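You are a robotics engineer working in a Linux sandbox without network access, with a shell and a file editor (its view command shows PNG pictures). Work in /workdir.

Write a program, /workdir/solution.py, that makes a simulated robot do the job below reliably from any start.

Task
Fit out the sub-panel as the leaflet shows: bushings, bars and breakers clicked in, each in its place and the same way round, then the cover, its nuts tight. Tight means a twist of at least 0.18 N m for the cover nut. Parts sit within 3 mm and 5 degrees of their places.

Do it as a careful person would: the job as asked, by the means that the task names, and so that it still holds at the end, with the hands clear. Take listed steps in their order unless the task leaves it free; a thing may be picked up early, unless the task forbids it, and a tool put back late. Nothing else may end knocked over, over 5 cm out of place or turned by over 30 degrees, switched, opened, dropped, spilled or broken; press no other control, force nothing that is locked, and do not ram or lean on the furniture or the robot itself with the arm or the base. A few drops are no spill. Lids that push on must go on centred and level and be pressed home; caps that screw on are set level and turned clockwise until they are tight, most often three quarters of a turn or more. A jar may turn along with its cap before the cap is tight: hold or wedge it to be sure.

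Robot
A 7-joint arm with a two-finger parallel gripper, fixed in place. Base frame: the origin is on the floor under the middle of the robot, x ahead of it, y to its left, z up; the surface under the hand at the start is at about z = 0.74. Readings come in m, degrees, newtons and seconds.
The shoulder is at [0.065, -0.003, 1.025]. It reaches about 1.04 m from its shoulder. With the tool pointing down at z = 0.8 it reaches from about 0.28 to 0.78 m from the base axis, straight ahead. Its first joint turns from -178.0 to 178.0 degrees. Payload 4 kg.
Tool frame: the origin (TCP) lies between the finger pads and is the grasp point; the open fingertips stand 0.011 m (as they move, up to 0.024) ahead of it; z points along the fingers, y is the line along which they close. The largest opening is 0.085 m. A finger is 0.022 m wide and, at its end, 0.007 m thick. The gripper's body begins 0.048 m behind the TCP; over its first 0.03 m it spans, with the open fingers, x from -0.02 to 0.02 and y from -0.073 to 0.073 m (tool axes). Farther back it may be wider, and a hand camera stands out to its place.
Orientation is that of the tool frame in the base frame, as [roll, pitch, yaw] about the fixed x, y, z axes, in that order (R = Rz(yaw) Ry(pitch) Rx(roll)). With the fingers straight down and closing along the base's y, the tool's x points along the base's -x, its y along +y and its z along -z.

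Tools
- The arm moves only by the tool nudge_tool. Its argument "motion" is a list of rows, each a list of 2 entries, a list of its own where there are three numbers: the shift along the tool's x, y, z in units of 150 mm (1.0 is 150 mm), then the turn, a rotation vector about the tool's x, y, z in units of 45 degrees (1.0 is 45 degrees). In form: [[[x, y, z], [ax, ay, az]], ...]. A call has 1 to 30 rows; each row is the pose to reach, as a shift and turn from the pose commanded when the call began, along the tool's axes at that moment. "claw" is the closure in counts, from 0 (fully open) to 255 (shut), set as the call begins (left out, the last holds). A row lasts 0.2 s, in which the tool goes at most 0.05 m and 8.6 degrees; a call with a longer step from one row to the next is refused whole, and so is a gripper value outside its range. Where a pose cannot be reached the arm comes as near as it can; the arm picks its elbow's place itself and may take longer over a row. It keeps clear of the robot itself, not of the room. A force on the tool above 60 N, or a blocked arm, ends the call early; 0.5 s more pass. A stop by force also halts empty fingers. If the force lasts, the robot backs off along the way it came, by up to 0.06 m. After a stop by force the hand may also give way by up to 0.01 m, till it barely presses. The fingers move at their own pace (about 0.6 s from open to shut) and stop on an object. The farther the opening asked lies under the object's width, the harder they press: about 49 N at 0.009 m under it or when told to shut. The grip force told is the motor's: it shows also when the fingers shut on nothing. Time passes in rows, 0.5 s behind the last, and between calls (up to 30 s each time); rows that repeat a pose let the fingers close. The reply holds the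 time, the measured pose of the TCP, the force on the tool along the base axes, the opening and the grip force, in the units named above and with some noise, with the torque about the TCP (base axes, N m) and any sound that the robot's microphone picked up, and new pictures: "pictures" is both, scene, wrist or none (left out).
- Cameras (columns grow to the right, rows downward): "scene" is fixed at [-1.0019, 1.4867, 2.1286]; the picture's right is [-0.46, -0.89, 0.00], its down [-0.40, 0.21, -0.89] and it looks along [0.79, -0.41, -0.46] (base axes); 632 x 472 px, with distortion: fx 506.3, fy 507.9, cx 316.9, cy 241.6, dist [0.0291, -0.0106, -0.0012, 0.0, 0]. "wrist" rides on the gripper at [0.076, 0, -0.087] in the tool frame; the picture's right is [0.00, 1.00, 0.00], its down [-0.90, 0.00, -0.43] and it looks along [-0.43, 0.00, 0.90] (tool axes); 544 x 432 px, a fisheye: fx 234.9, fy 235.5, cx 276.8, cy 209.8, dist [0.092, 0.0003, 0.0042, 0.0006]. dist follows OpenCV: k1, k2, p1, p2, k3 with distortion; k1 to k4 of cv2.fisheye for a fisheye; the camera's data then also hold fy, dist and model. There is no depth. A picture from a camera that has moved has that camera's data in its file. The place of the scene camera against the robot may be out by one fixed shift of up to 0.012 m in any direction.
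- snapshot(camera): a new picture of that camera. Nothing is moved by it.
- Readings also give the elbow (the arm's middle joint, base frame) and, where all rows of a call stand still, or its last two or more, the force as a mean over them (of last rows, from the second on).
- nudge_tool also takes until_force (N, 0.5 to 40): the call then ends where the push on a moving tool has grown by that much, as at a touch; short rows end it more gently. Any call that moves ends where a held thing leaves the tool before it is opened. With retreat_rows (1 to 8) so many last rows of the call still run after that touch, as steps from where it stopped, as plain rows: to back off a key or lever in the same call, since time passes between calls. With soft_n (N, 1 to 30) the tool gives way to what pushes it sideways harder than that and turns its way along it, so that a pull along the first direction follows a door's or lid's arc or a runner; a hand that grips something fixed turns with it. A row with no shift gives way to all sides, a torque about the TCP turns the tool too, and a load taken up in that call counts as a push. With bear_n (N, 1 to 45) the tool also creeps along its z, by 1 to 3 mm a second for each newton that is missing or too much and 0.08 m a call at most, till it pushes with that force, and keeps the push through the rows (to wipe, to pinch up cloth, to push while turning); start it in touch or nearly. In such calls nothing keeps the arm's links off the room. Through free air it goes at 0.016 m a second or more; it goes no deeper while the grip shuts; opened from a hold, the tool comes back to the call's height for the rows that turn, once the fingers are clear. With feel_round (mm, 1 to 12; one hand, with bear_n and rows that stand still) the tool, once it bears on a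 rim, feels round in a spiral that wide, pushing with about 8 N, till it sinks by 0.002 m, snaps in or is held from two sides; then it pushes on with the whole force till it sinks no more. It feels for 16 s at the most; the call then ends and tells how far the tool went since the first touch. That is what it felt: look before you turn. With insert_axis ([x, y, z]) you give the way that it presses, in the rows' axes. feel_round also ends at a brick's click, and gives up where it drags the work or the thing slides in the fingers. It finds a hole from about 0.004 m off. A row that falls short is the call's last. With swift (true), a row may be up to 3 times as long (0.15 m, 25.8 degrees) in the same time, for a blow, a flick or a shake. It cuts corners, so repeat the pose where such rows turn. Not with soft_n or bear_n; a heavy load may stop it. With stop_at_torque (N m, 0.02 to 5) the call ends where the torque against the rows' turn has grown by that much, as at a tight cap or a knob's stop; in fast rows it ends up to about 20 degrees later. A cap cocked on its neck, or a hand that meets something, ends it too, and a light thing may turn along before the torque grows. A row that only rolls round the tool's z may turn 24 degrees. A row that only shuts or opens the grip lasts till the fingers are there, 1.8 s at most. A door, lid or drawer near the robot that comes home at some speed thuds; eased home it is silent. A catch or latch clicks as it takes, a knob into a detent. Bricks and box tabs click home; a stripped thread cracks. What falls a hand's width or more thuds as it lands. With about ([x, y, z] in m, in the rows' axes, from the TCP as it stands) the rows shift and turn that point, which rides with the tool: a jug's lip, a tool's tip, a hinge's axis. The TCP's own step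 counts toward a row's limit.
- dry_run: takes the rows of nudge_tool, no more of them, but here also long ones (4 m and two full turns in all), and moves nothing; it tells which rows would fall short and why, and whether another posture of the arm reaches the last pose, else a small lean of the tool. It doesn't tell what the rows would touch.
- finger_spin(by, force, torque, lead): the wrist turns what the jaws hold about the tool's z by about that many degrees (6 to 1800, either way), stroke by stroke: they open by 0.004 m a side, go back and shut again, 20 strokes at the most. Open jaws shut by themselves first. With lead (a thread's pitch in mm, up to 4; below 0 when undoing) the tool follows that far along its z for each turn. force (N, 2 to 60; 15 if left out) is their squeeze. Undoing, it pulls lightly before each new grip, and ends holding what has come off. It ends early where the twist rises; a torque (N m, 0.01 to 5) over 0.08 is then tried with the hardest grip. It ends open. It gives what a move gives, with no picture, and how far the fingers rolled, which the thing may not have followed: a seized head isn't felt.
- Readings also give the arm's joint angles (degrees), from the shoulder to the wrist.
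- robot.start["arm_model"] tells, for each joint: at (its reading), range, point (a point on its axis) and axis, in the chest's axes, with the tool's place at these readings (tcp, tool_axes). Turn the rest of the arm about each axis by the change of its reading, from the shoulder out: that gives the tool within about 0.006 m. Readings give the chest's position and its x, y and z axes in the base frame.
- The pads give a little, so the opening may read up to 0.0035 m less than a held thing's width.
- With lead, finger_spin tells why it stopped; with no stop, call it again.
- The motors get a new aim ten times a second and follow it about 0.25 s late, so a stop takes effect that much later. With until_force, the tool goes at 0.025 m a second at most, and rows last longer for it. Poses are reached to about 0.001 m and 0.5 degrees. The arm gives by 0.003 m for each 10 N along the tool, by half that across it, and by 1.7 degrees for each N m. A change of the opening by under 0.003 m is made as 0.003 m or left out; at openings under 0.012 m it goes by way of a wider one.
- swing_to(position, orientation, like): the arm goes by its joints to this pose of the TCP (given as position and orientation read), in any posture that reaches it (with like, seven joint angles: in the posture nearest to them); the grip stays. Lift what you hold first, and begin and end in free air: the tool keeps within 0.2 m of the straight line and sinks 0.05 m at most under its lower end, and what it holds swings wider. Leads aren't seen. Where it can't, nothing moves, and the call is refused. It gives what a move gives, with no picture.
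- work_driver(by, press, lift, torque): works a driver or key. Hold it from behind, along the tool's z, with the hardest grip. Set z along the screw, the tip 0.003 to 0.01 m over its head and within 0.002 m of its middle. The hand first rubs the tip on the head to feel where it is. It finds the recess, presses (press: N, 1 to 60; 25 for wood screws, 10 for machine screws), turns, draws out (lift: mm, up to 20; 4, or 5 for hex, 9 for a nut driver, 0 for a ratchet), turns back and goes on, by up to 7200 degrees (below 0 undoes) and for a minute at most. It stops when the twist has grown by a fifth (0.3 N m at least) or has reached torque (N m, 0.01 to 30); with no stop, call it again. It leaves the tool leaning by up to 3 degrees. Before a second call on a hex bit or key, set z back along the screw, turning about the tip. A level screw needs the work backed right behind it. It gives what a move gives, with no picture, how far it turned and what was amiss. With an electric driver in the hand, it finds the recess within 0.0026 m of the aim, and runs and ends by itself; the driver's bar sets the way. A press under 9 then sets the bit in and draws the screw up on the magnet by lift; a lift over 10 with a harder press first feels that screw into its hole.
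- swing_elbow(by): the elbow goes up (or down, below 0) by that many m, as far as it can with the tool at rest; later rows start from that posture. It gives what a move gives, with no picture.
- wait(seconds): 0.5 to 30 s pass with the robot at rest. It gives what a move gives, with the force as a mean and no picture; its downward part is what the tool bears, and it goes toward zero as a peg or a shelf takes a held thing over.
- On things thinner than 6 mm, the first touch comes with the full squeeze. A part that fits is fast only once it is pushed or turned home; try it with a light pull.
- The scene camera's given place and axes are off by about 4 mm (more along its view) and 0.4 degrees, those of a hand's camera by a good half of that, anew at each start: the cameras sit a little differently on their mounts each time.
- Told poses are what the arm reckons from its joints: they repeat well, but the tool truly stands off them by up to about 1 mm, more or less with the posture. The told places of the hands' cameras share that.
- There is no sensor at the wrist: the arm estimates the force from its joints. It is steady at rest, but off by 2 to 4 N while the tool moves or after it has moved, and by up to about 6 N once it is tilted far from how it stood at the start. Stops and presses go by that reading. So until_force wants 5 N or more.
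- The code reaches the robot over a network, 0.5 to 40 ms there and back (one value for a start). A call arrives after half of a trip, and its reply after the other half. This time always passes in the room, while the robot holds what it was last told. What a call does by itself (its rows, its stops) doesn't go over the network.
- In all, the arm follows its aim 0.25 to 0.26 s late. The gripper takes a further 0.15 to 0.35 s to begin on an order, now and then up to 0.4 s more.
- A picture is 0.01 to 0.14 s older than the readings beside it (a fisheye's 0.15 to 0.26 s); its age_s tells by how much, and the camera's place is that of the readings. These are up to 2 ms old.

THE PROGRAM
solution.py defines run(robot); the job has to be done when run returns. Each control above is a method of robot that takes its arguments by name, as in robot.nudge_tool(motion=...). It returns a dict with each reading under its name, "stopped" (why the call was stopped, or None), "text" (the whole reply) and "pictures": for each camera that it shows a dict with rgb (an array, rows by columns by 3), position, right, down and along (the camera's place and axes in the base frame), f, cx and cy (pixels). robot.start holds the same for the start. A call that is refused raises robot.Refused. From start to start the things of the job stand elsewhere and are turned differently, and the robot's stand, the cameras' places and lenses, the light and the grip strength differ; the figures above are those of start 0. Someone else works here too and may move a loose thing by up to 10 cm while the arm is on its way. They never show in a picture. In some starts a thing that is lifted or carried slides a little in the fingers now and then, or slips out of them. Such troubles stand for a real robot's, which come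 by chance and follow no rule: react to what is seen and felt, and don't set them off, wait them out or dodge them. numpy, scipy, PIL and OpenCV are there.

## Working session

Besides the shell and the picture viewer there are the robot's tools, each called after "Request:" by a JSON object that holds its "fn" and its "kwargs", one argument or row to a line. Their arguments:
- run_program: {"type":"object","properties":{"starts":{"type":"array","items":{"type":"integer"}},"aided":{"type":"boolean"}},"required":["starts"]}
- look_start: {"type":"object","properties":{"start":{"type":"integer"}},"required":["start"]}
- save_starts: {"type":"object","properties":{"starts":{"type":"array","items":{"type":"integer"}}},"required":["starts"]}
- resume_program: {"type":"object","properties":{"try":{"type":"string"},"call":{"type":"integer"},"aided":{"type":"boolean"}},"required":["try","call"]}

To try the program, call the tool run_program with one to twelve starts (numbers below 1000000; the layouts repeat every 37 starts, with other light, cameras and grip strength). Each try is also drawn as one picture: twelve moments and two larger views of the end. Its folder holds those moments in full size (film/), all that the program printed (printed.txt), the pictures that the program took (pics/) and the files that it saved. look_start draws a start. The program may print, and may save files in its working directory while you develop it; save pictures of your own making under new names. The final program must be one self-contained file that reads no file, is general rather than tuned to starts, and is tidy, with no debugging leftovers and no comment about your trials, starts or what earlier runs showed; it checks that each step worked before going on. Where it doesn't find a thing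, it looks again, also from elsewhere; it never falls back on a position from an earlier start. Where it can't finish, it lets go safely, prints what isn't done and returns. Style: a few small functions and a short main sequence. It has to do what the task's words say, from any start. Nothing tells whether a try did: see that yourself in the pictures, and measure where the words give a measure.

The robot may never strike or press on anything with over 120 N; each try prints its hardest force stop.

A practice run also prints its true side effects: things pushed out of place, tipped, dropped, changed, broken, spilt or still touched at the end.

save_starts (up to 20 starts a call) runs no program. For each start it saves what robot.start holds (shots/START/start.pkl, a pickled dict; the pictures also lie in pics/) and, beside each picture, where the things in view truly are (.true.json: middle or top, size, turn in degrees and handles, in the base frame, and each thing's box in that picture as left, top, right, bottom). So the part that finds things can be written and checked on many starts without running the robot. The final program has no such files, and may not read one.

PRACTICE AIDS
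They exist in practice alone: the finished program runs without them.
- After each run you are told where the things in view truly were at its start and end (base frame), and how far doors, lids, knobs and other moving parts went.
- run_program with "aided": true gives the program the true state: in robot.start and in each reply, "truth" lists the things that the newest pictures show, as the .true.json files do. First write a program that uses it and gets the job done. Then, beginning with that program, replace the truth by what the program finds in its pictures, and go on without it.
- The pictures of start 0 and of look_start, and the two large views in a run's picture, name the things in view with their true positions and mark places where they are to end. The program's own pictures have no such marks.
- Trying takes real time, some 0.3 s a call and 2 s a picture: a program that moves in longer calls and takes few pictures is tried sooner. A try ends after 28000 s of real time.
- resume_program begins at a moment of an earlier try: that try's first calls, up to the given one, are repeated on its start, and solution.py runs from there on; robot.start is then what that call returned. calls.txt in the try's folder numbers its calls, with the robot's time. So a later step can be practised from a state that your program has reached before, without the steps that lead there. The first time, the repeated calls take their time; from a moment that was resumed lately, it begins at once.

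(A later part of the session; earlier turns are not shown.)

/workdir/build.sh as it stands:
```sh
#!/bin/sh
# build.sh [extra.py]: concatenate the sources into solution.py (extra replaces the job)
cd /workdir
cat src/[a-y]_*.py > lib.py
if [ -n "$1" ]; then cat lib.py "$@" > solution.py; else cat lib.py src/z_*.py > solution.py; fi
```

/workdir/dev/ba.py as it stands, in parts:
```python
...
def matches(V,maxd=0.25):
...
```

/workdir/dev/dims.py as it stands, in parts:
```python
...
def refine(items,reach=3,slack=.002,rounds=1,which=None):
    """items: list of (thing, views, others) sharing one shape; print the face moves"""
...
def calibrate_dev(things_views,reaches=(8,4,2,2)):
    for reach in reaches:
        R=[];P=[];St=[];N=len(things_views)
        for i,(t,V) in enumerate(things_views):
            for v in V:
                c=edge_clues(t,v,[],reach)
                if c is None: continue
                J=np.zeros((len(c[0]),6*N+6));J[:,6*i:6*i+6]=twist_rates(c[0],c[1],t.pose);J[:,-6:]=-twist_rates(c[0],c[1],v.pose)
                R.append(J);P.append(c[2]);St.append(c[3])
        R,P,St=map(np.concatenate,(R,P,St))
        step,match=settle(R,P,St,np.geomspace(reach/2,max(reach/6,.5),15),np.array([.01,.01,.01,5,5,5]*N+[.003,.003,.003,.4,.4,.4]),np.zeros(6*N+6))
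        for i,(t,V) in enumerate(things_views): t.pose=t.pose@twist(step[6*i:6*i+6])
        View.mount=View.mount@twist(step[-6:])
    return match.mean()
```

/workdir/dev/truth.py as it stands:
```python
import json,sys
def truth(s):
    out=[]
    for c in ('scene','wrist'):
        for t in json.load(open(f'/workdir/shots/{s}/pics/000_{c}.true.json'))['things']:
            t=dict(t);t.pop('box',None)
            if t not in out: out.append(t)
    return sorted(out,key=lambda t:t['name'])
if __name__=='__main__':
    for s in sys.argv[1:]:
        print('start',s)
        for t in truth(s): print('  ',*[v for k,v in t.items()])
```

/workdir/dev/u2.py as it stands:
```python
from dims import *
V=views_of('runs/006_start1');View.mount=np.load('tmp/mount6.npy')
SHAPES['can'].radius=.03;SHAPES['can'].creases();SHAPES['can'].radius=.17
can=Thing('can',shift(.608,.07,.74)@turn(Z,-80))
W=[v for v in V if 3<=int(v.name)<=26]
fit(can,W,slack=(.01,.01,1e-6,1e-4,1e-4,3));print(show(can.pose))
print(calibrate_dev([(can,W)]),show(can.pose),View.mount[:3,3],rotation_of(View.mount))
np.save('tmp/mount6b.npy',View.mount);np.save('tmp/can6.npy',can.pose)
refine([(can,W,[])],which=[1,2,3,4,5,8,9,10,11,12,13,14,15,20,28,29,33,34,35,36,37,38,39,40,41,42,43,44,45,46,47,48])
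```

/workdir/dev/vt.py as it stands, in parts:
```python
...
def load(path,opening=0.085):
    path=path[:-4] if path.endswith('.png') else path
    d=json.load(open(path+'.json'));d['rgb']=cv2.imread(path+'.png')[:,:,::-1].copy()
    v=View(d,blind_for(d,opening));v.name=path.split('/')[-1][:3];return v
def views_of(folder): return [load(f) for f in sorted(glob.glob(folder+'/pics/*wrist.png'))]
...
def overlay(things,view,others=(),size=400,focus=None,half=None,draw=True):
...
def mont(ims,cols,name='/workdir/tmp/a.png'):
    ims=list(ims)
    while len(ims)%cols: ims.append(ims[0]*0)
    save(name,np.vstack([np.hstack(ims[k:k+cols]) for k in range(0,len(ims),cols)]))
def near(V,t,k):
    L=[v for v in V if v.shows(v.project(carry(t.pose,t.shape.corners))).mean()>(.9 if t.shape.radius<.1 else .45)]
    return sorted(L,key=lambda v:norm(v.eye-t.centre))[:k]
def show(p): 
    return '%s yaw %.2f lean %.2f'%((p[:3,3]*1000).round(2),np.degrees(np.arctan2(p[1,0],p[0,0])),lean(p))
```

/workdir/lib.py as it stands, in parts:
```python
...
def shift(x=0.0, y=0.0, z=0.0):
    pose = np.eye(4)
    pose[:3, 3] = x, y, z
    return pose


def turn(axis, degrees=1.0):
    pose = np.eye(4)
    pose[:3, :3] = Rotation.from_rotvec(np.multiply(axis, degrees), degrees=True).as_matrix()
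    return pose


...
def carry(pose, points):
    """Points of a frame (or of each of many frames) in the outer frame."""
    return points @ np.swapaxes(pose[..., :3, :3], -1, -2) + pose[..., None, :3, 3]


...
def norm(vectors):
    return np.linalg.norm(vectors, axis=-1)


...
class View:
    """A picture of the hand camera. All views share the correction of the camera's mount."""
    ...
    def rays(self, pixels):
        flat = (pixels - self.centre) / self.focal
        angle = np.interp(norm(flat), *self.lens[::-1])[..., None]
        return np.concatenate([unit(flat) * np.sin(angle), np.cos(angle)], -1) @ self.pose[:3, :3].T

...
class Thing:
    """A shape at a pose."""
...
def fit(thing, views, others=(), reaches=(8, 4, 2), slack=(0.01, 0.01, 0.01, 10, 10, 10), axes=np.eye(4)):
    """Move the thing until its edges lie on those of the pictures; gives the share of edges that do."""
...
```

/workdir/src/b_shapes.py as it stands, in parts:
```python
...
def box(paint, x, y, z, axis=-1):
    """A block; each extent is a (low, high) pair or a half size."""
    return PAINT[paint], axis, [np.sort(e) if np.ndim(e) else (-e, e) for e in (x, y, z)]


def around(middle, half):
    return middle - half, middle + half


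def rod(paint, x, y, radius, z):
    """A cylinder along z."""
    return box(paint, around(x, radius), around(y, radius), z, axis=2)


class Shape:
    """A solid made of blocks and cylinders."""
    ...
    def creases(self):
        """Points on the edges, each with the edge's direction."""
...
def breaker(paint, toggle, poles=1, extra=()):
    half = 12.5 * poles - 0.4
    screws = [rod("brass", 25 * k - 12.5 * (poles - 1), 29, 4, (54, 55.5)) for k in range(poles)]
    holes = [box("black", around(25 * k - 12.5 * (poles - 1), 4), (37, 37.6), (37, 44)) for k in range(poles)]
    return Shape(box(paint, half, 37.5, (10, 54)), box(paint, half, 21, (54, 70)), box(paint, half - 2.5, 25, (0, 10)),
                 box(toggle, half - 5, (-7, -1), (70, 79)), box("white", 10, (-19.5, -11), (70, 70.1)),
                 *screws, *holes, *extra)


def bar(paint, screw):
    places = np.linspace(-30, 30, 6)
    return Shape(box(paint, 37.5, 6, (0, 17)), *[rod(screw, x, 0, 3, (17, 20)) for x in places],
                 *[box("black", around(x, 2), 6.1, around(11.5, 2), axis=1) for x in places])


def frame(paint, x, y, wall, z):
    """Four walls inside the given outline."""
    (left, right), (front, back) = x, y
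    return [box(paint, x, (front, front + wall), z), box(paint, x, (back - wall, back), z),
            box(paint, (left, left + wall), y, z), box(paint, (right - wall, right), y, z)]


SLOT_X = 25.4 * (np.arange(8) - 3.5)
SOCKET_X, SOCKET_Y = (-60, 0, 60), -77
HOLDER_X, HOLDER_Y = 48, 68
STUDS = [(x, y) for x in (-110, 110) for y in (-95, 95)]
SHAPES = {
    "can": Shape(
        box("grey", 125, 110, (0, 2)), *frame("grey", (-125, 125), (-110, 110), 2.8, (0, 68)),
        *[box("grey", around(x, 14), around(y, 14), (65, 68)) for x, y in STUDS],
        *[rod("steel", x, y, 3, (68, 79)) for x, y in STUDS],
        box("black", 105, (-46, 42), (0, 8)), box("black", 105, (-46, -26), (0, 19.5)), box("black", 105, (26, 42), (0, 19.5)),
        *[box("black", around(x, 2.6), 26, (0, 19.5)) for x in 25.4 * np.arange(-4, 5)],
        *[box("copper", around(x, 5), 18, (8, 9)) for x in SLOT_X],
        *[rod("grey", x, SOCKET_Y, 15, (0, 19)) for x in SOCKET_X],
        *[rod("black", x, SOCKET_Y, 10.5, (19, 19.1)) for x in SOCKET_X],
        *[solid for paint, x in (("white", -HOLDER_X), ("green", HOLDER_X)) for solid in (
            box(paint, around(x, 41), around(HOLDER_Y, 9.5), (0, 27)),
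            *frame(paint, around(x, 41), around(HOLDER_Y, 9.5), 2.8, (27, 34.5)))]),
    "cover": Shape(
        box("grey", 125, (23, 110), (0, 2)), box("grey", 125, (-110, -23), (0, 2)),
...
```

```bash
cd /workdir && python - <<'EOF'
s=open('src/b_shapes.py').read()
s=s.replace("SOCKET_Y, 15, (0, 19))","SOCKET_Y, 15, (0, 19.6))").replace("10.5, (19, 19.1)","10.5, (19.6, 19.7)").replace("(0, 27))","(0, 28))").replace("2.8, (27, 34.5))","2.7, (28, 34.2))").replace("around(HOLDER_Y, 9.5)","around(HOLDER_Y, 9.4)")
s=s.replace('box("black", 105, (-46, 42), (0, 8)), box("black", 105, (-46, -26), (0, 19.5)), box("black", 105, (26, 42), (0, 19.5))','box("black", 105.3, 26, (0, 10)), box("black", 105.3, (-46.3, -26), (0, 19)), box("black", 105.3, (26, 42.5), (0, 19))').replace("26, (0, 19.5)) for x in 25.4","26, (0, 19)) for x in 25.4").replace("around(x, 5), 18, (8, 9))","around(x, 5.1), 18.1, (10, 10.3))")
open('src/b_shapes.py','w').write(s)
EOF
./build.sh dev/ex4.py
cat >> dev/vt.py <<'EOF'
KIND={'sub-panel can':'can','panel cover':'cover','cable bushing':'bushing','cover nut':'nut'}
def guesses(t):
    k=KIND.get(t['name'],t['name'])
    if k not in SHAPES: return []
    c=np.array([0,0,t['size'][2]/2]);out=[]
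    if t['tilt']<3: R=[turn(Z,t['yaw'])]
    elif k in('bushing','nut'): R=[turn(Z,a)@turn(Y,t['tilt']) for a in range(0,360,15)]
    elif k=='cover': R=[turn(Z,t['yaw'])]
    elif 'bar' in k: R=[turn(Z,t['yaw'])@turn(X,s*t['tilt']) for s in(-1,1)]
    else: R=[turn(Z,t['yaw']+a)@turn(Y,s*t['tilt']) for s in(-1,1) for a in (0,90,180,270)]
    return [Thing(k,shift(*t['centre'])@r@shift(*-c)) for r in R]
def from_truth(L,V,n=6):
    T=[]
    for t in sorted(L,key=lambda t:t['tilt']):
        G=guesses(t)
        if not G: continue
        W=near(V,G[0],n)
        sc=[fit(g,W[:3],T,reaches=(3,),slack=(.001,)*3+(3,)*3) for g in G] if len(G)>1 else [0]
        g=G[int(np.argmax(sc))];g.truth=t;T.append(g)
    for g in T:
        g.share=fit(g,near(V,g,n),[o for o in T if o is not g],reaches=(3,2),slack=(.002,)*3+(3,)*3)
    return T
EOF
cat > dev/u4.py <<'EOF'
from dims import *
from truth import truth
V=views_of('runs/006_start1');View.mount=np.load('tmp/mount6b.npy')
L=truth(1)+[t for t in json.load(open('data/1/truth.json'))]
L=list({(t['name'],tuple(t['centre'])):t for t in L}.values())
T=from_truth(L,V)
for g in T: print(g.kind,'%.2f'%g.share,show(g.pose),((carry(g.pose,np.array([[0,0,g.truth['size'][2]/2]]))[0]-g.truth['centre'])*1000).round(1))
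pickle.dump([(g.kind,g.pose) for g in T],open('tmp/things6.pkl','wb'))
mont([overlay([g],near(V,g,1)[0],[o for o in T if o is not g],size=400) for g in T if g.kind!='can'][:16],4)
EOF
time python dev/u4.py
```

```text
arc fault breaker 0.43 [ 615.72 -121.22  743.62] yaw -90.17 lean 0.72 [ 0.3 -0.4 -3.4]
bushing 0.28 [ 412.38 -305.47  744.78] yaw -89.97 lean 1.32 [ 0.1 -0.7 -2.2]
nut 0.49 [395.54 458.22 742.71] yaw -79.97 lean 6.14 [-0.3  0.1 -2.8]
nut 0.45 [413.79 351.69 743.41] yaw -134.89 lean 6.81 [-0.  -0.7 -2.1]
double breaker 0.48 [ 510.5  -203.53  744.99] yaw -89.95 lean 2.64 [ 0.7 -0.6 -2.1]
ground bar 0.51 [ 480.03 -303.56  746.63] yaw -89.94 lean 0.07 [ 0.  -0.6  0.6]
lighting breaker 0.53 [ 616.25 -297.77  743.85] yaw -137.00 lean 0.21 [-0.8  1.4 -3.2]
lighting breaker 0.38 [ 509.24 -127.93  744.36] yaw -90.42 lean 1.47 [ 0.2 -0.8 -2.7]
outlet breaker 0.40 [ 615.95 -173.35  744.78] yaw -89.89 lean 1.05 [ 0.2 -0.4 -2.2]
cover 0.47 [556.58 466.32 756.4 ] yaw 32.38 lean 0.32 [-0.5  0.3 -1.6]
can 0.57 [607.87  69.74 740.18] yaw -79.95 lean 0.06 [-0.1 -0.3  0.7]
neutral bar 0.39 [ 427.41 -234.86  751.3 ] yaw 67.01 lean 93.67 [ 0.6 -0.8 -1.3]
arc fault breaker 0.36 [ 671.42 -241.31  758.17] yaw -173.79 lean 96.17 [ 0.1 -0.1 -2.1]
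bushing 0.29 [ 516.93 -406.02  751.28] yaw -134.68 lean 92.70 [-0.  -0.  -2.5]
bushing 0.30 [ 390.64 -234.14  758.02] yaw 90.98 lean 94.70 [ 0.9  0.  -2.4]
outlet breaker 0.46 [ 632.74 -354.55  759.04] yaw -89.01 lean 97.94 [ 0.7  0.9 -2.5]
real	0m2.218s
user	0m2.395s
sys	0m0.048s
```

View /workdir/tmp/a.png

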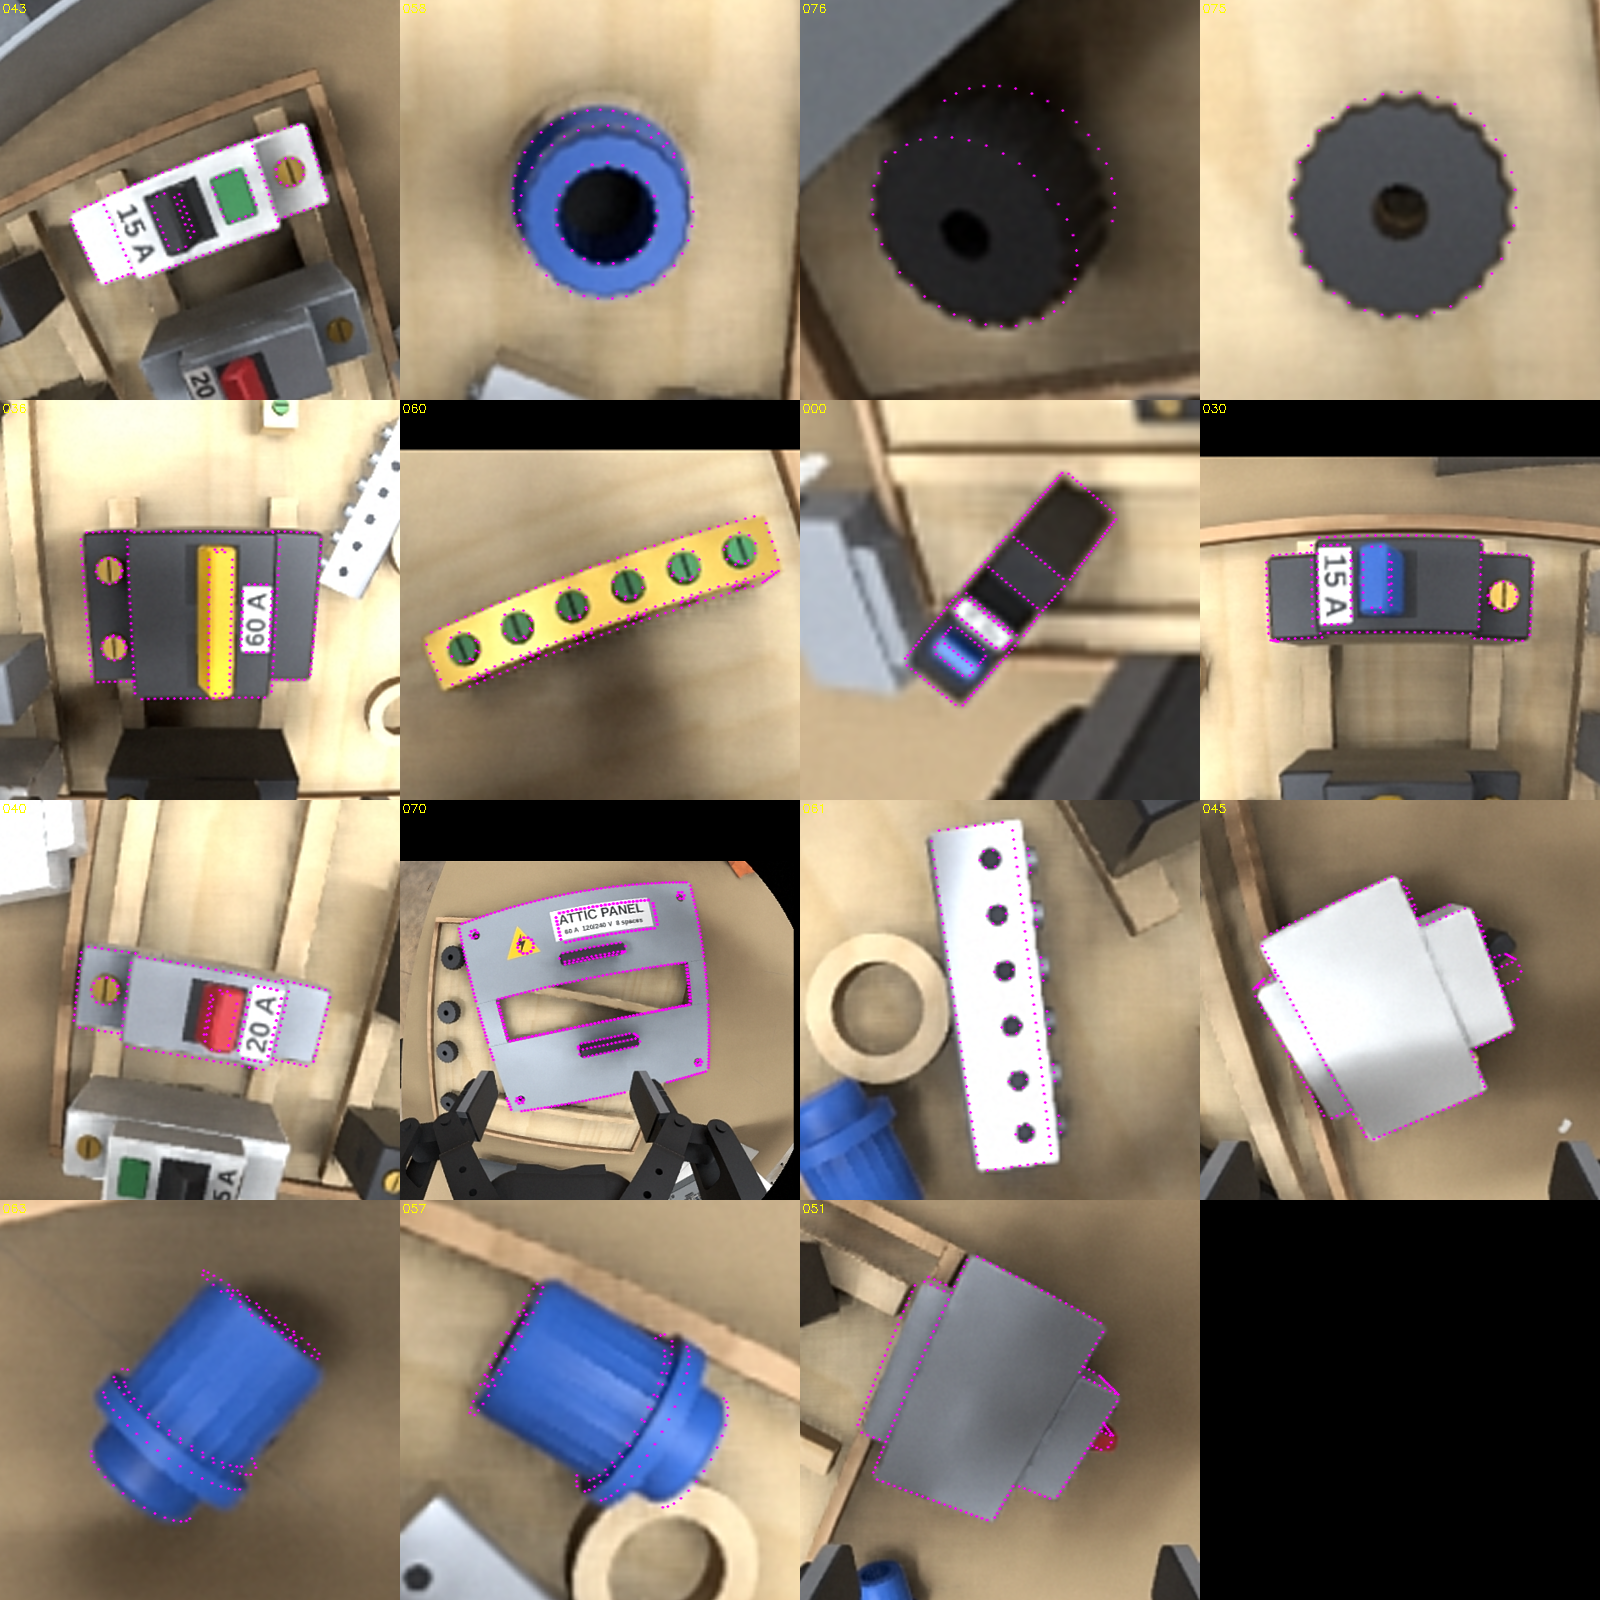

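```bash
cd /workdir && cat > dev/u5.py <<'EOF'
from dims import *
from truth import truth
V=views_of('runs/006_start1');View.mount=np.load('tmp/mount6b.npy')
for k,s in SHAPES.items():
    r=s.radius;s.radius=min(r,.06);s.creases();s.radius=r
L=truth(1)+[t for t in json.load(open('data/1/truth.json'))]
L=list({(t['name'],tuple(t['centre'])):t for t in L}.values())
T=[guesses(t)[0] for t in L if t['tilt']==0]
for g in T:
    if g.kind=='can': continue
    O=[o for o in T if o is not g];W=near(V,g,12)
    fit(g,W,O,reaches=(3,2),slack=(.001,.001,1e-6,1e-4,1e-4,1))
    print(g.kind,show(g.pose),[v.name for v in W],'%.2f'%norm(W[-1].eye-g.centre))
    refine([(g,W,O)],reach=5,slack=.003,which=range(min(len(g.shape.low),6 if 'bar' not in g.kind else 2)))
EOF
time python dev/u5.py
```

```text
arc fault breaker [ 614.62 -121.97  747.  ] yaw -91.65 lean 0.00 ['043', '042', '039', '040', '007', '000'] 0.44
0 white  -12.1>-13.2 12.1>11.1 | -37.5>-36.9 37.5>38.1 | 10? 54.0>50.8
1 white  -12.1>-12.6 12.1>11.8 | -21.0>-20.3 21.0>21.4 | 54? 70.0>66.7
2 white  -10? 10? | -25? 25? | 0? 10?
3 black  -7? 7.1>7.9 | -7.0>-7.7 -1.0>-1.8 | 70? 79?
4 white  -10? 10? | -20? -11? | 70? 70?
5 brass rod -4? 4? | 25? 33? | 54? 56?
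match 0.4213190746907844
bushing [ 412.49 -305.37  747.  ] yaw -90.00 lean 0.00 ['058', '057', '060', '061', '065', '034', '028', '000'] 0.46
0 blue rod -12? 12? | -12? 12? | 13? 34.0>32.6
1 blue rod -14? 14? | -14? 14? | 10? 13?
2 blue rod -10? 10? | -10? 10? | 0? 10?
3 black rod -7? 7? | -7? 7? | 34? 34.1>32.8
match 0.41861031700949486
nut [395.51 457.86 745.5 ] yaw -80.00 lean 0.00 ['076', '068', '070', '074'] 0.28
0 black rod -13? 13? | -13? 13? | 3? 15?
1 black rod -8? 8? | -8? 8? | 0? 3?
match 0.5257908245379569
nut [412.59 350.83 745.5 ] yaw -135.00 lean 0.00 ['075', '076', '068', '072', '070', '074', '012', '007', '000'] 0.57
0 black rod -13? 13? | -13? 13? | 3? 15.0>13.9
1 black rod -8? 8? | -8? 8? | 0? 3?
match 0.5115029152787653
double breaker [ 507.31 -203.4   747.  ] yaw -89.95 lean 0.00 ['036', '034', '037', '033', '031', '028', '030', '000'] 0.41
0 black  -24.6>-24.4 24.6>24.9 | -37.5>-36.7 37.5>38.2 | 10? 54.0>50.5
1 black  -24.6>-24.4 24.6>24.9 | -21.0>-19.6 21.0>21.4 | 54? 70.0>67.1
2 black  -22? 22? | -25? 25? | 0? 10?
3 yellow  -19.6>-20.5 19.6>20.9 | -7.0>-7.0 -1.0>-1.0 | 70? 79.0>79.5
4 white  -10.0>-9.4 10.0>9.8 | -19.5>-19.2 -11.0>-11.0 | 70.0>68.0 70.1>68.1
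5 brass rod -16? -8? | 25? 33? | 54? 56?
match 0.47856555612146606
ground bar [ 480.1  -303.71  746.  ] yaw -89.92 lean 0.00 ['060', '058', '061', '057', '034', '033', '028', '000'] 0.48
0 brass  -37.5>-37.6 37.5>37.4 | -6.0>-6.1 6.0>5.9 | 0? 17.0>18.0
1 green rod -33? -27? | -3? 3? | 17? 20?
match 0.5364058869412761
lighting breaker [ 614.21 -295.66  747.  ] yaw -137.14 lean 0.00 ['000'] 0.49
0 black  -12? 12? | -38? 38? | 10? 54?
1 black  -12? 12? | -21? 21? | 54? 70?
2 black  -10? 10? | -25? 25? | 0? 10?
3 blue  -7? 7? | -7? -1? | 70? 79?
4 white  -10? 10? | -20? -11? | 70? 70?
5 brass rod -4? 4? | 25? 33? | 54? 56?
match 0.5538917973542777
lighting breaker [ 507.38 -128.38  747.  ] yaw -89.79 lean 0.00 ['030', '028', '031', '037', '034', '036', '043', '000'] 0.39
0 black  -12.1>-12.3 12.1>10.8 | -37.5>-36.6 37.5>37.8 | 10? 54.0>51.5
1 black  -12.1>-12.2 12.1>10.7 | -21.0>-20.4 21.0>21.0 | 54? 70.0>67.7
2 black  -10? 10? | -25? 25? | 0? 10?
3 blue  -7.1>-8.4 7.1>8.1 | -7.0>-7.6 -1.0>-1.2 | 70? 79?
4 white  -10.0>-10.1 10.0>9.0 | -19.5>-19.3 -11.0>-11.0 | 70? 70?
5 brass rod -4? 4? | 25? 33? | 54? 56?
match 0.45240740635127474
outlet breaker [ 614.55 -173.43  747.  ] yaw -90.02 lean 0.00 ['040', '039', '042', '043', '030', '036'] 0.20
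0 grey  -12.1>-12.0 12.1>11.8 | -37.5>-36.6 37.5>38.1 | 10? 54.0>50.7
1 grey  -12.1>-12.0 12.1>11.9 | -21.0>-19.4 21.0>21.4 | 54? 70.0>67.3
2 grey  -10? 10? | -25? 25? | 0? 10?
3 red  -7.1>-8.2 7.1>8.3 | -7.0>-8.1 -1.0>-1.6 | 70? 79.0>77.0
4 white  -10.0>-9.5 10.0>9.7 | -19.5>-19.5 -11.0>-11.0 | 70.0>68.1 70.1>68.1
5 brass rod -4? 4? | 25? 33? | 54? 56?
match 0.48698953641999515
cover [555.87 465.56 758.  ] yaw 32.56 lean 0.00 ['070', '072', '068', '074', '000'] 0.67
0 grey  -125.0>-123.6 125? | 23.0>23.5 110.0>109.7 | 0? 2?
1 grey  -125.0>-124.0 125.0>125.7 | -110.0>-109.8 -23.0>-23.6 | 0? 2.0>0.5
2 grey  -125.0>-124.5 -102.0>-102.5 | -23? 23? | 0? 2?
3 grey  102? 125? | -23? 23? | 0? 2?
4 black  -30.0>-28.7 30? | -49.0>-48.5 -41.0>-40.1 | 2? 22?
5 black  -30.0>-28.5 30? | 41.0>41.2 49.0>49.4 | 2? 22?
match 0.6617677917544447
real	0m1.652s
user	0m2.369s
sys	0m0.064s
```

```bash
cd /workdir && cat > dev/u6.py <<'EOF'
from dims import *
import ba
V=views_of('runs/006_start1');View.mount=np.load('tmp/mount6b.npy')
for v in V: v.p=v.eye
I,J,A,B=ba.matches(V)
P=[]
for i,j,a,b in zip(I,J,A,B):
    d1,d2=V[i].rays(a),V[j].rays(b);t=np.linalg.lstsq(np.c_[d1,-d2],V[j].eye-V[i].eye,rcond=None)[0]
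    p1,p2=V[i].eye+d1*t[0],V[j].eye+d2*t[1]
    if norm(p1-p2)<.0006 and d1@d2<.95 and t.min()>0 and t.max()<.35: P.append((p1+p2)/2)
P=np.array(P)*1000
for name,m in (('parts',P[:,1]<-90),('can',abs(P[:,1]-70)<160),('cover',P[:,1]>230)):
    h,e=np.histogram(P[m,2],np.arange(734,835,1.));print(name,[(int(a),int(b)) for a,b in zip(e,h) if b>3])
EOF
python dev/u6.py
```

```text
parts [(738, 13), (739, 10), (753, 9), (754, 4), (755, 12), (756, 9), (764, 5), (799, 4), (801, 4), (813, 5), (814, 64), (815, 65), (816, 16)]
can [(737, 6), (738, 4), (749, 6), (750, 16), (753, 5), (757, 5), (758, 11), (759, 41), (760, 54), (761, 19), (762, 4), (773, 9), (774, 7), (775, 7), (777, 8), (778, 15), (779, 7), (782, 8), (786, 5), (787, 8), (795, 5), (802, 4), (804, 4), (807, 6), (808, 8)]
cover [(757, 5)]
```

```bash
cd /workdir && python - <<'EOF'
import sys,json,glob;sys.path.insert(0,'dev')
from truth import truth
print([ [t['foot_top_z'] for t in truth(s) if 'can' in t['name']] for s in range(25)])
s=open('src/b_shapes.py').read()
a=s.index('    "can": Shape(');b=s.index('    "cover": Shape(')
s=s[:a]+'''    "can": Shape(
        box("grey", 125, 110, (0, 2)), *frame("grey", (-125, 125), (-110, 110), 2.8, (0, 70)),
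        *[box("grey", around(x, 14), around(y, 14), (67, 70)) for x, y in STUDS],
        *[rod("steel", x, y, 3, (70, 81)) for x, y in STUDS],
        box("black", 105.3, 26, (0, 12)), box("black", 105.3, (-46.3, -26), (0, 21)), box("black", 105.3, (26, 42.5), (0, 21)),
        *[box("black", around(x, 2.6), 26, (0, 21)) for x in 25.4 * np.arange(-4, 5)],
        *[box("copper", around(x, 5.1), 18.1, (12, 12.3)) for x in SLOT_X],
        *[rod("grey", x, SOCKET_Y, 15, (0, 21.5)) for x in SOCKET_X],
        *[rod("black", x, SOCKET_Y, 10.5, (21.5, 21.6)) for x in SOCKET_X],
        *[solid for paint, x in (("white", -HOLDER_X), ("green", HOLDER_X)) for solid in (
            box(paint, around(x, 41), around(HOLDER_Y, 9.4), (0, 30)),
            *frame(paint, around(x, 41), around(HOLDER_Y, 9.4), 2.7, (30, 36)))]),
'''+s[b:]
s=s.replace("(10, 54)","(10, 53)").replace("(54, 70)","(53, 70)").replace("(54, 55.5)","(53, 54.5)").replace("half - 5, (-7, -1), (70, 79)","half - 4.2, (-7.5, -1), (70, 79)")
s=s.replace("(0, 17))","(0, 19))").replace("(17, 20))","(19, 21))")
open('src/b_shapes.py','w').write(s)
s=open('dev/dims.py').read()
s=s.replace("np.array([.01,.01,.01,5,5,5]*N+","np.array([.01,.01,1e-6,1e-3,1e-3,5]*N+")
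open('dev/dims.py','w').write(s)
EOF
./build.sh dev/ex4.py; python dev/u2.py | head -20; python dev/u6.py; python dev/u4.py
```

```text
[[[0.74, 0.823]], [[0.74, 0.823]], [[0.74, 0.823]], [[0.74, 0.823]], [[0.74, 0.823]], [[0.74, 0.823]], [[0.74, 0.823]], [[0.74, 0.823]], [[0.74, 0.823]], [[0.74, 0.823]], [[0.74, 0.823]], [[0.74, 0.823]], [[0.74, 0.823]], [[0.74, 0.823]], [[0.74, 0.823]], [[0.74, 0.823]], [[0.74, 0.823]], [[0.74, 0.823]], [[0.74, 0.823]], [[0.74, 0.823]], [[0.74, 0.823]], [[0.74, 0.823]], [[0.74, 0.823]], [[0.74, 0.823]], [[0.74, 0.823]]]
[607.73  69.63 740.  ] yaw -80.05 lean 0.00
0.579707822337661 [607.89  69.68 740.  ] yaw -79.96 lean 0.00 [ 0.0024221  -0.0008336  -0.00044728] [-0.19110189  0.08569113 -0.2398867 ]
1 grey  -125? 125? | -110.0>-109.9 -107.2>-107.3 | 0? 70.0>69.9
2 grey  -125? 125? | 107.2>107.2 110.0>109.9 | 0? 70.0>69.8
3 grey  -125.0>-124.3 -122.2>-121.6 | -110? 110? | 0? 70.0>70.5
4 grey  122.2>122.2 125.0>124.9 | -110? 110? | 0? 70.0>70.0
5 grey  -124? -96.0>-95.7 | -109? -81.0>-80.8 | 67? 70?
8 grey  96.0>96.1 124? | 81.0>80.9 109? | 67? 70.0>70.2
9 steel rod -113? -107? | -98? -92? | 70? 81?
10 steel rod -113? -107? | 92? 98? | 70? 81?
11 steel rod 107? 113? | -98? -92? | 70? 81?
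12 steel rod 107? 113? | 92? 98? | 70? 81?
13 black  -105? 105.3>105.3 | -26.0>-25.4 26.0>25.5 | 0? 12?
14 black  -105.3>-105.2 105.3>105.3 | -46.3>-46.4 -26.0>-26.1 | 0? 21.0>21.0
15 black  -105.3>-105.1 105.3>105.2 | 26.0>26.1 42.5>42.3 | 0? 21.0>21.3
20 black  -2.6>-2.7 2.6>2.6 | -26? 26? | 0? 21.0>21.8
28 copper  -17.8>-18.0 -7.6>-7.6 | -18.1>-18.2 18.1>18.2 | 12? 12.3>12.6
29 copper  7.6>7.5 17.8>18.0 | -18.1>-18.2 18.1>18.2 | 12? 12.3>12.5
33 grey rod -75? -45? | -92? -62? | 0? 21.5>22.3
34 grey rod -15? 15? | -92? -62? | 0? 21.5>22.0
parts [(739, 10), (740, 15), (741, 4), (748, 4), (749, 4), (754, 6), (755, 6), (756, 9), (757, 11), (763, 4), (766, 4), (800, 4), (801, 5), (814, 4), (815, 50), (816, 90), (817, 11)]
can [(739, 6), (740, 5), (750, 6), (751, 6), (752, 13), (755, 5), (758, 5), (759, 10), (760, 13), (761, 49), (762, 52), (763, 7), (771, 4), (774, 4), (775, 10), (776, 5), (777, 4), (779, 11), (780, 16), (781, 6), (784, 10), (787, 4), (788, 5), (789, 7), (797, 5), (809, 10), (810, 4)]
cover [(759, 5)]
arc fault breaker 0.43 [ 615.8  -121.05  745.4 ] yaw -90.22 lean 0.87 [ 0.3 -0.4 -1.6]
bushing 0.28 [ 412.49 -305.43  746.05] yaw -89.98 lean 1.53 [ 0.1 -0.7 -1. ]
nut 0.48 [395.69 458.13 744.43] yaw -80.01 lean 6.21 [-0.1  0.  -1.1]
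nut 0.45 [413.73 351.61 744.82] yaw -134.87 lean 6.62 [-0.  -0.8 -0.7]
double breaker 0.50 [ 509.83 -203.43  746.21] yaw -89.93 lean 2.05 [ 0.4 -0.6 -0.8]
ground bar 0.54 [ 480.25 -303.69  746.53] yaw -89.97 lean 0.38 [ 0.2 -0.7  0.5]
lighting breaker 0.53 [ 616.71 -298.51  744.56] yaw -137.05 lean 0.17 [-0.2  0.6 -2.4]
lighting breaker 0.42 [ 509.28 -127.53  746.2 ] yaw -90.33 lean 1.53 [ 0.2 -0.6 -0.8]
outlet breaker 0.42 [ 615.87 -173.31  746.03] yaw -89.91 lean 0.90 [ 0.3 -0.4 -1. ]
cover 0.47 [556.64 466.31 758.11] yaw 32.36 lean 0.31 [-0.4  0.3  0.1]
can 0.58 [607.9   69.63 739.95] yaw -79.96 lean 0.07 [-0.  -0.4  0.5]
neutral bar 0.48 [ 427.39 -234.76  752.76] yaw 66.90 lean 93.88 [ 0.6 -0.7  0.1]
arc fault breaker 0.11 [ 712.12 -193.6   758.94] yaw -63.12 lean 94.10 [ 0.6 -1.5  0.1]
bushing 0.30 [ 516.52 -405.69  753.23] yaw -134.59 lean 94.46 [-0.2 -0.1 -1.1]
bushing 0.27 [ 390.62 -234.13  759.3 ] yaw 89.62 lean 94.19 [ 1.  -0.  -0.9]
outlet breaker 0.45 [ 632.79 -354.69  760.37] yaw -87.45 lean 97.76 [ 0.7  0.7 -1. ]
```

```bash
cd /workdir && python - <<'EOF'
s=open('src/b_shapes.py').read()
s=s.replace("(-46.3, -26), (0, 21))","(-46.3, -26), (0, 21.5))").replace("(26, 42.5), (0, 21))","(26, 42.3), (0, 21.5))").replace("26, (0, 21)) for x in 25.4","26, (0, 21.5)) for x in 25.4").replace("15, (0, 21.5))","15, (0, 22))").replace("(21.5, 21.6)","(22, 22.1)").replace("(12, 12.3)","(12, 12.4)")
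open('src/b_shapes.py','w').write(s)
EOF
./build.sh dev/ex4.py; python dev/u2.py | head -2
cat > dev/u7.py <<'EOF'
from dims import *
V=views_of('runs/006_start1');View.mount=np.load('tmp/mount6b.npy')
for k,s in SHAPES.items():
    r=s.radius;s.radius=min(r,.04);s.creases();s.radius=r
T=[Thing(*a) for a in pickle.load(open('tmp/things6.pkl','rb'))]
T[12].pose=shift(.71,-.232,.756)@turn(Z,180)@turn(Y,-97)@turn(Z,0)@shift(0,0,-.04)
best=[]
for a in (0,180):
  for s in (-1,1):
   for b in (0,180):
    g=Thing(T[12].kind,shift(.71,-.232,.756)@turn(Z,a)@turn(Y,97*s)@turn(Z,b)@shift(0,0,-.04));best.append((fit(g,near(V,g,5),reaches=(4,2)),g))
T[12]=max(best,key=lambda x:x[0])[1]
pickle.dump([(g.kind,g.pose) for g in T],open('tmp/things6.pkl','wb'))
ims=[]
for i in (12,15,11,13,14):
    g=T[i];O=[o for o in T if o is not g];W=near(V,g,10);print(g.kind,fit(g,W,O,reaches=(3,2)),show(g.pose),[v.name for v in W])
    refine([(g,W,O)],reach=4,slack=.002,which=range(4))
    ims+=[overlay([g],v,O) for v in W[:4]]
mont(ims[:8]+ims[12:],4)
EOF
python dev/u7.py
```

```text
[607.66  69.6  740.  ] yaw -80.06 lean 0.00
0.5830387629506838 [607.92  69.68 740.  ] yaw -79.96 lean 0.00 [ 0.00241542 -0.00085573 -0.00055778] [-0.21034733  0.085664   -0.23782036]
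arc fault breaker 0.5335025764142246 [ 671.99 -242.01  759.29] yaw 1.27 lean 95.78 ['045', '048', '046', '039', '030']
0 white  -12? 12.1>12.3 | -37.5>-37.7 37.5>37.5 | 10.0>9.8 53.0>53.5
1 white  -12? 12.1>11.9 | -21.0>-20.8 21.0>21.1 | 53? 70.0>69.6
2 white  -10? 9.6>9.2 | -25.0>-24.7 25? | 0.0>0.2 10.0>10.7
3 black  -8? 8? | -8? -1? | 70? 79?
match 0.5872885145489454
outlet breaker 0.45532678918502895 [ 632.81 -354.7   760.46] yaw -87.29 lean 97.76 ['051', '055', '049', '052', '031', '000']
0 grey  -12? 12.1>12.0 | -37.5>-37.6 37.5>37.6 | 10.0>9.8 53.0>53.4
1 grey  -12? 12? | -21.0>-20.9 21.0>20.9 | 53? 70.0>70.0
2 grey  -10? 10? | -25.0>-25.0 25.0>25.0 | 0.0>1.4 10.0>10.0
3 red  -8? 8? | -8? -1? | 70? 79?
match 0.4791537468580114
neutral bar 0.48711264161029005 [ 427.45 -234.77  752.59] yaw 66.94 lean 93.05 ['061', '060', '058', '036', '028', '034', '031', '000']
0 steel  -37.5>-37.8 37.5>37.9 | -6? 6.0>5.1 | 0.0>-1.1 19.0>19.0
1 steel rod -33? -27? | -3? 3? | 19? 21?
2 steel rod -21? -15? | -3? 3? | 19? 21?
3 steel rod -9? -3? | -3? 3? | 19? 21.0>21.5
match 0.5131657646884594
bushing 0.32842146280151663 [ 516.83 -406.26  753.62] yaw -135.73 lean 96.01 ['063', '065', '064', '061', '052', '033', '042', '000']
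0 blue rod -12? 12? | -12? 12? | 13.0>11.4 34.0>34.1
1 blue rod -14? 14? | -14? 14? | 10.0>12.0 13.0>12.0
2 blue rod -10? 10? | -10? 10? | 0.0>0.0 10?
3 black rod -7? 7? | -7? 7? | 34? 34?
match 0.44783521270344695
bushing 0.34505889457277766 [ 390.07 -233.95  759.27] yaw 86.57 lean 95.52 ['057', '061', '058', '060', '036', '028', '034', '030', '065', '000']
0 blue rod -12? 12? | -12? 12? | 13.0>11.3 34.0>34.4
1 blue rod -14? 14? | -14? 14? | 10.0>8.4 13.0>12.5
2 blue rod -10? 10? | -10? 10? | 0.0>0.4 10.0>9.3
3 black rod -7? 7? | -7? 7? | 34? 34.1>34.3
match 0.47495892639885695
```

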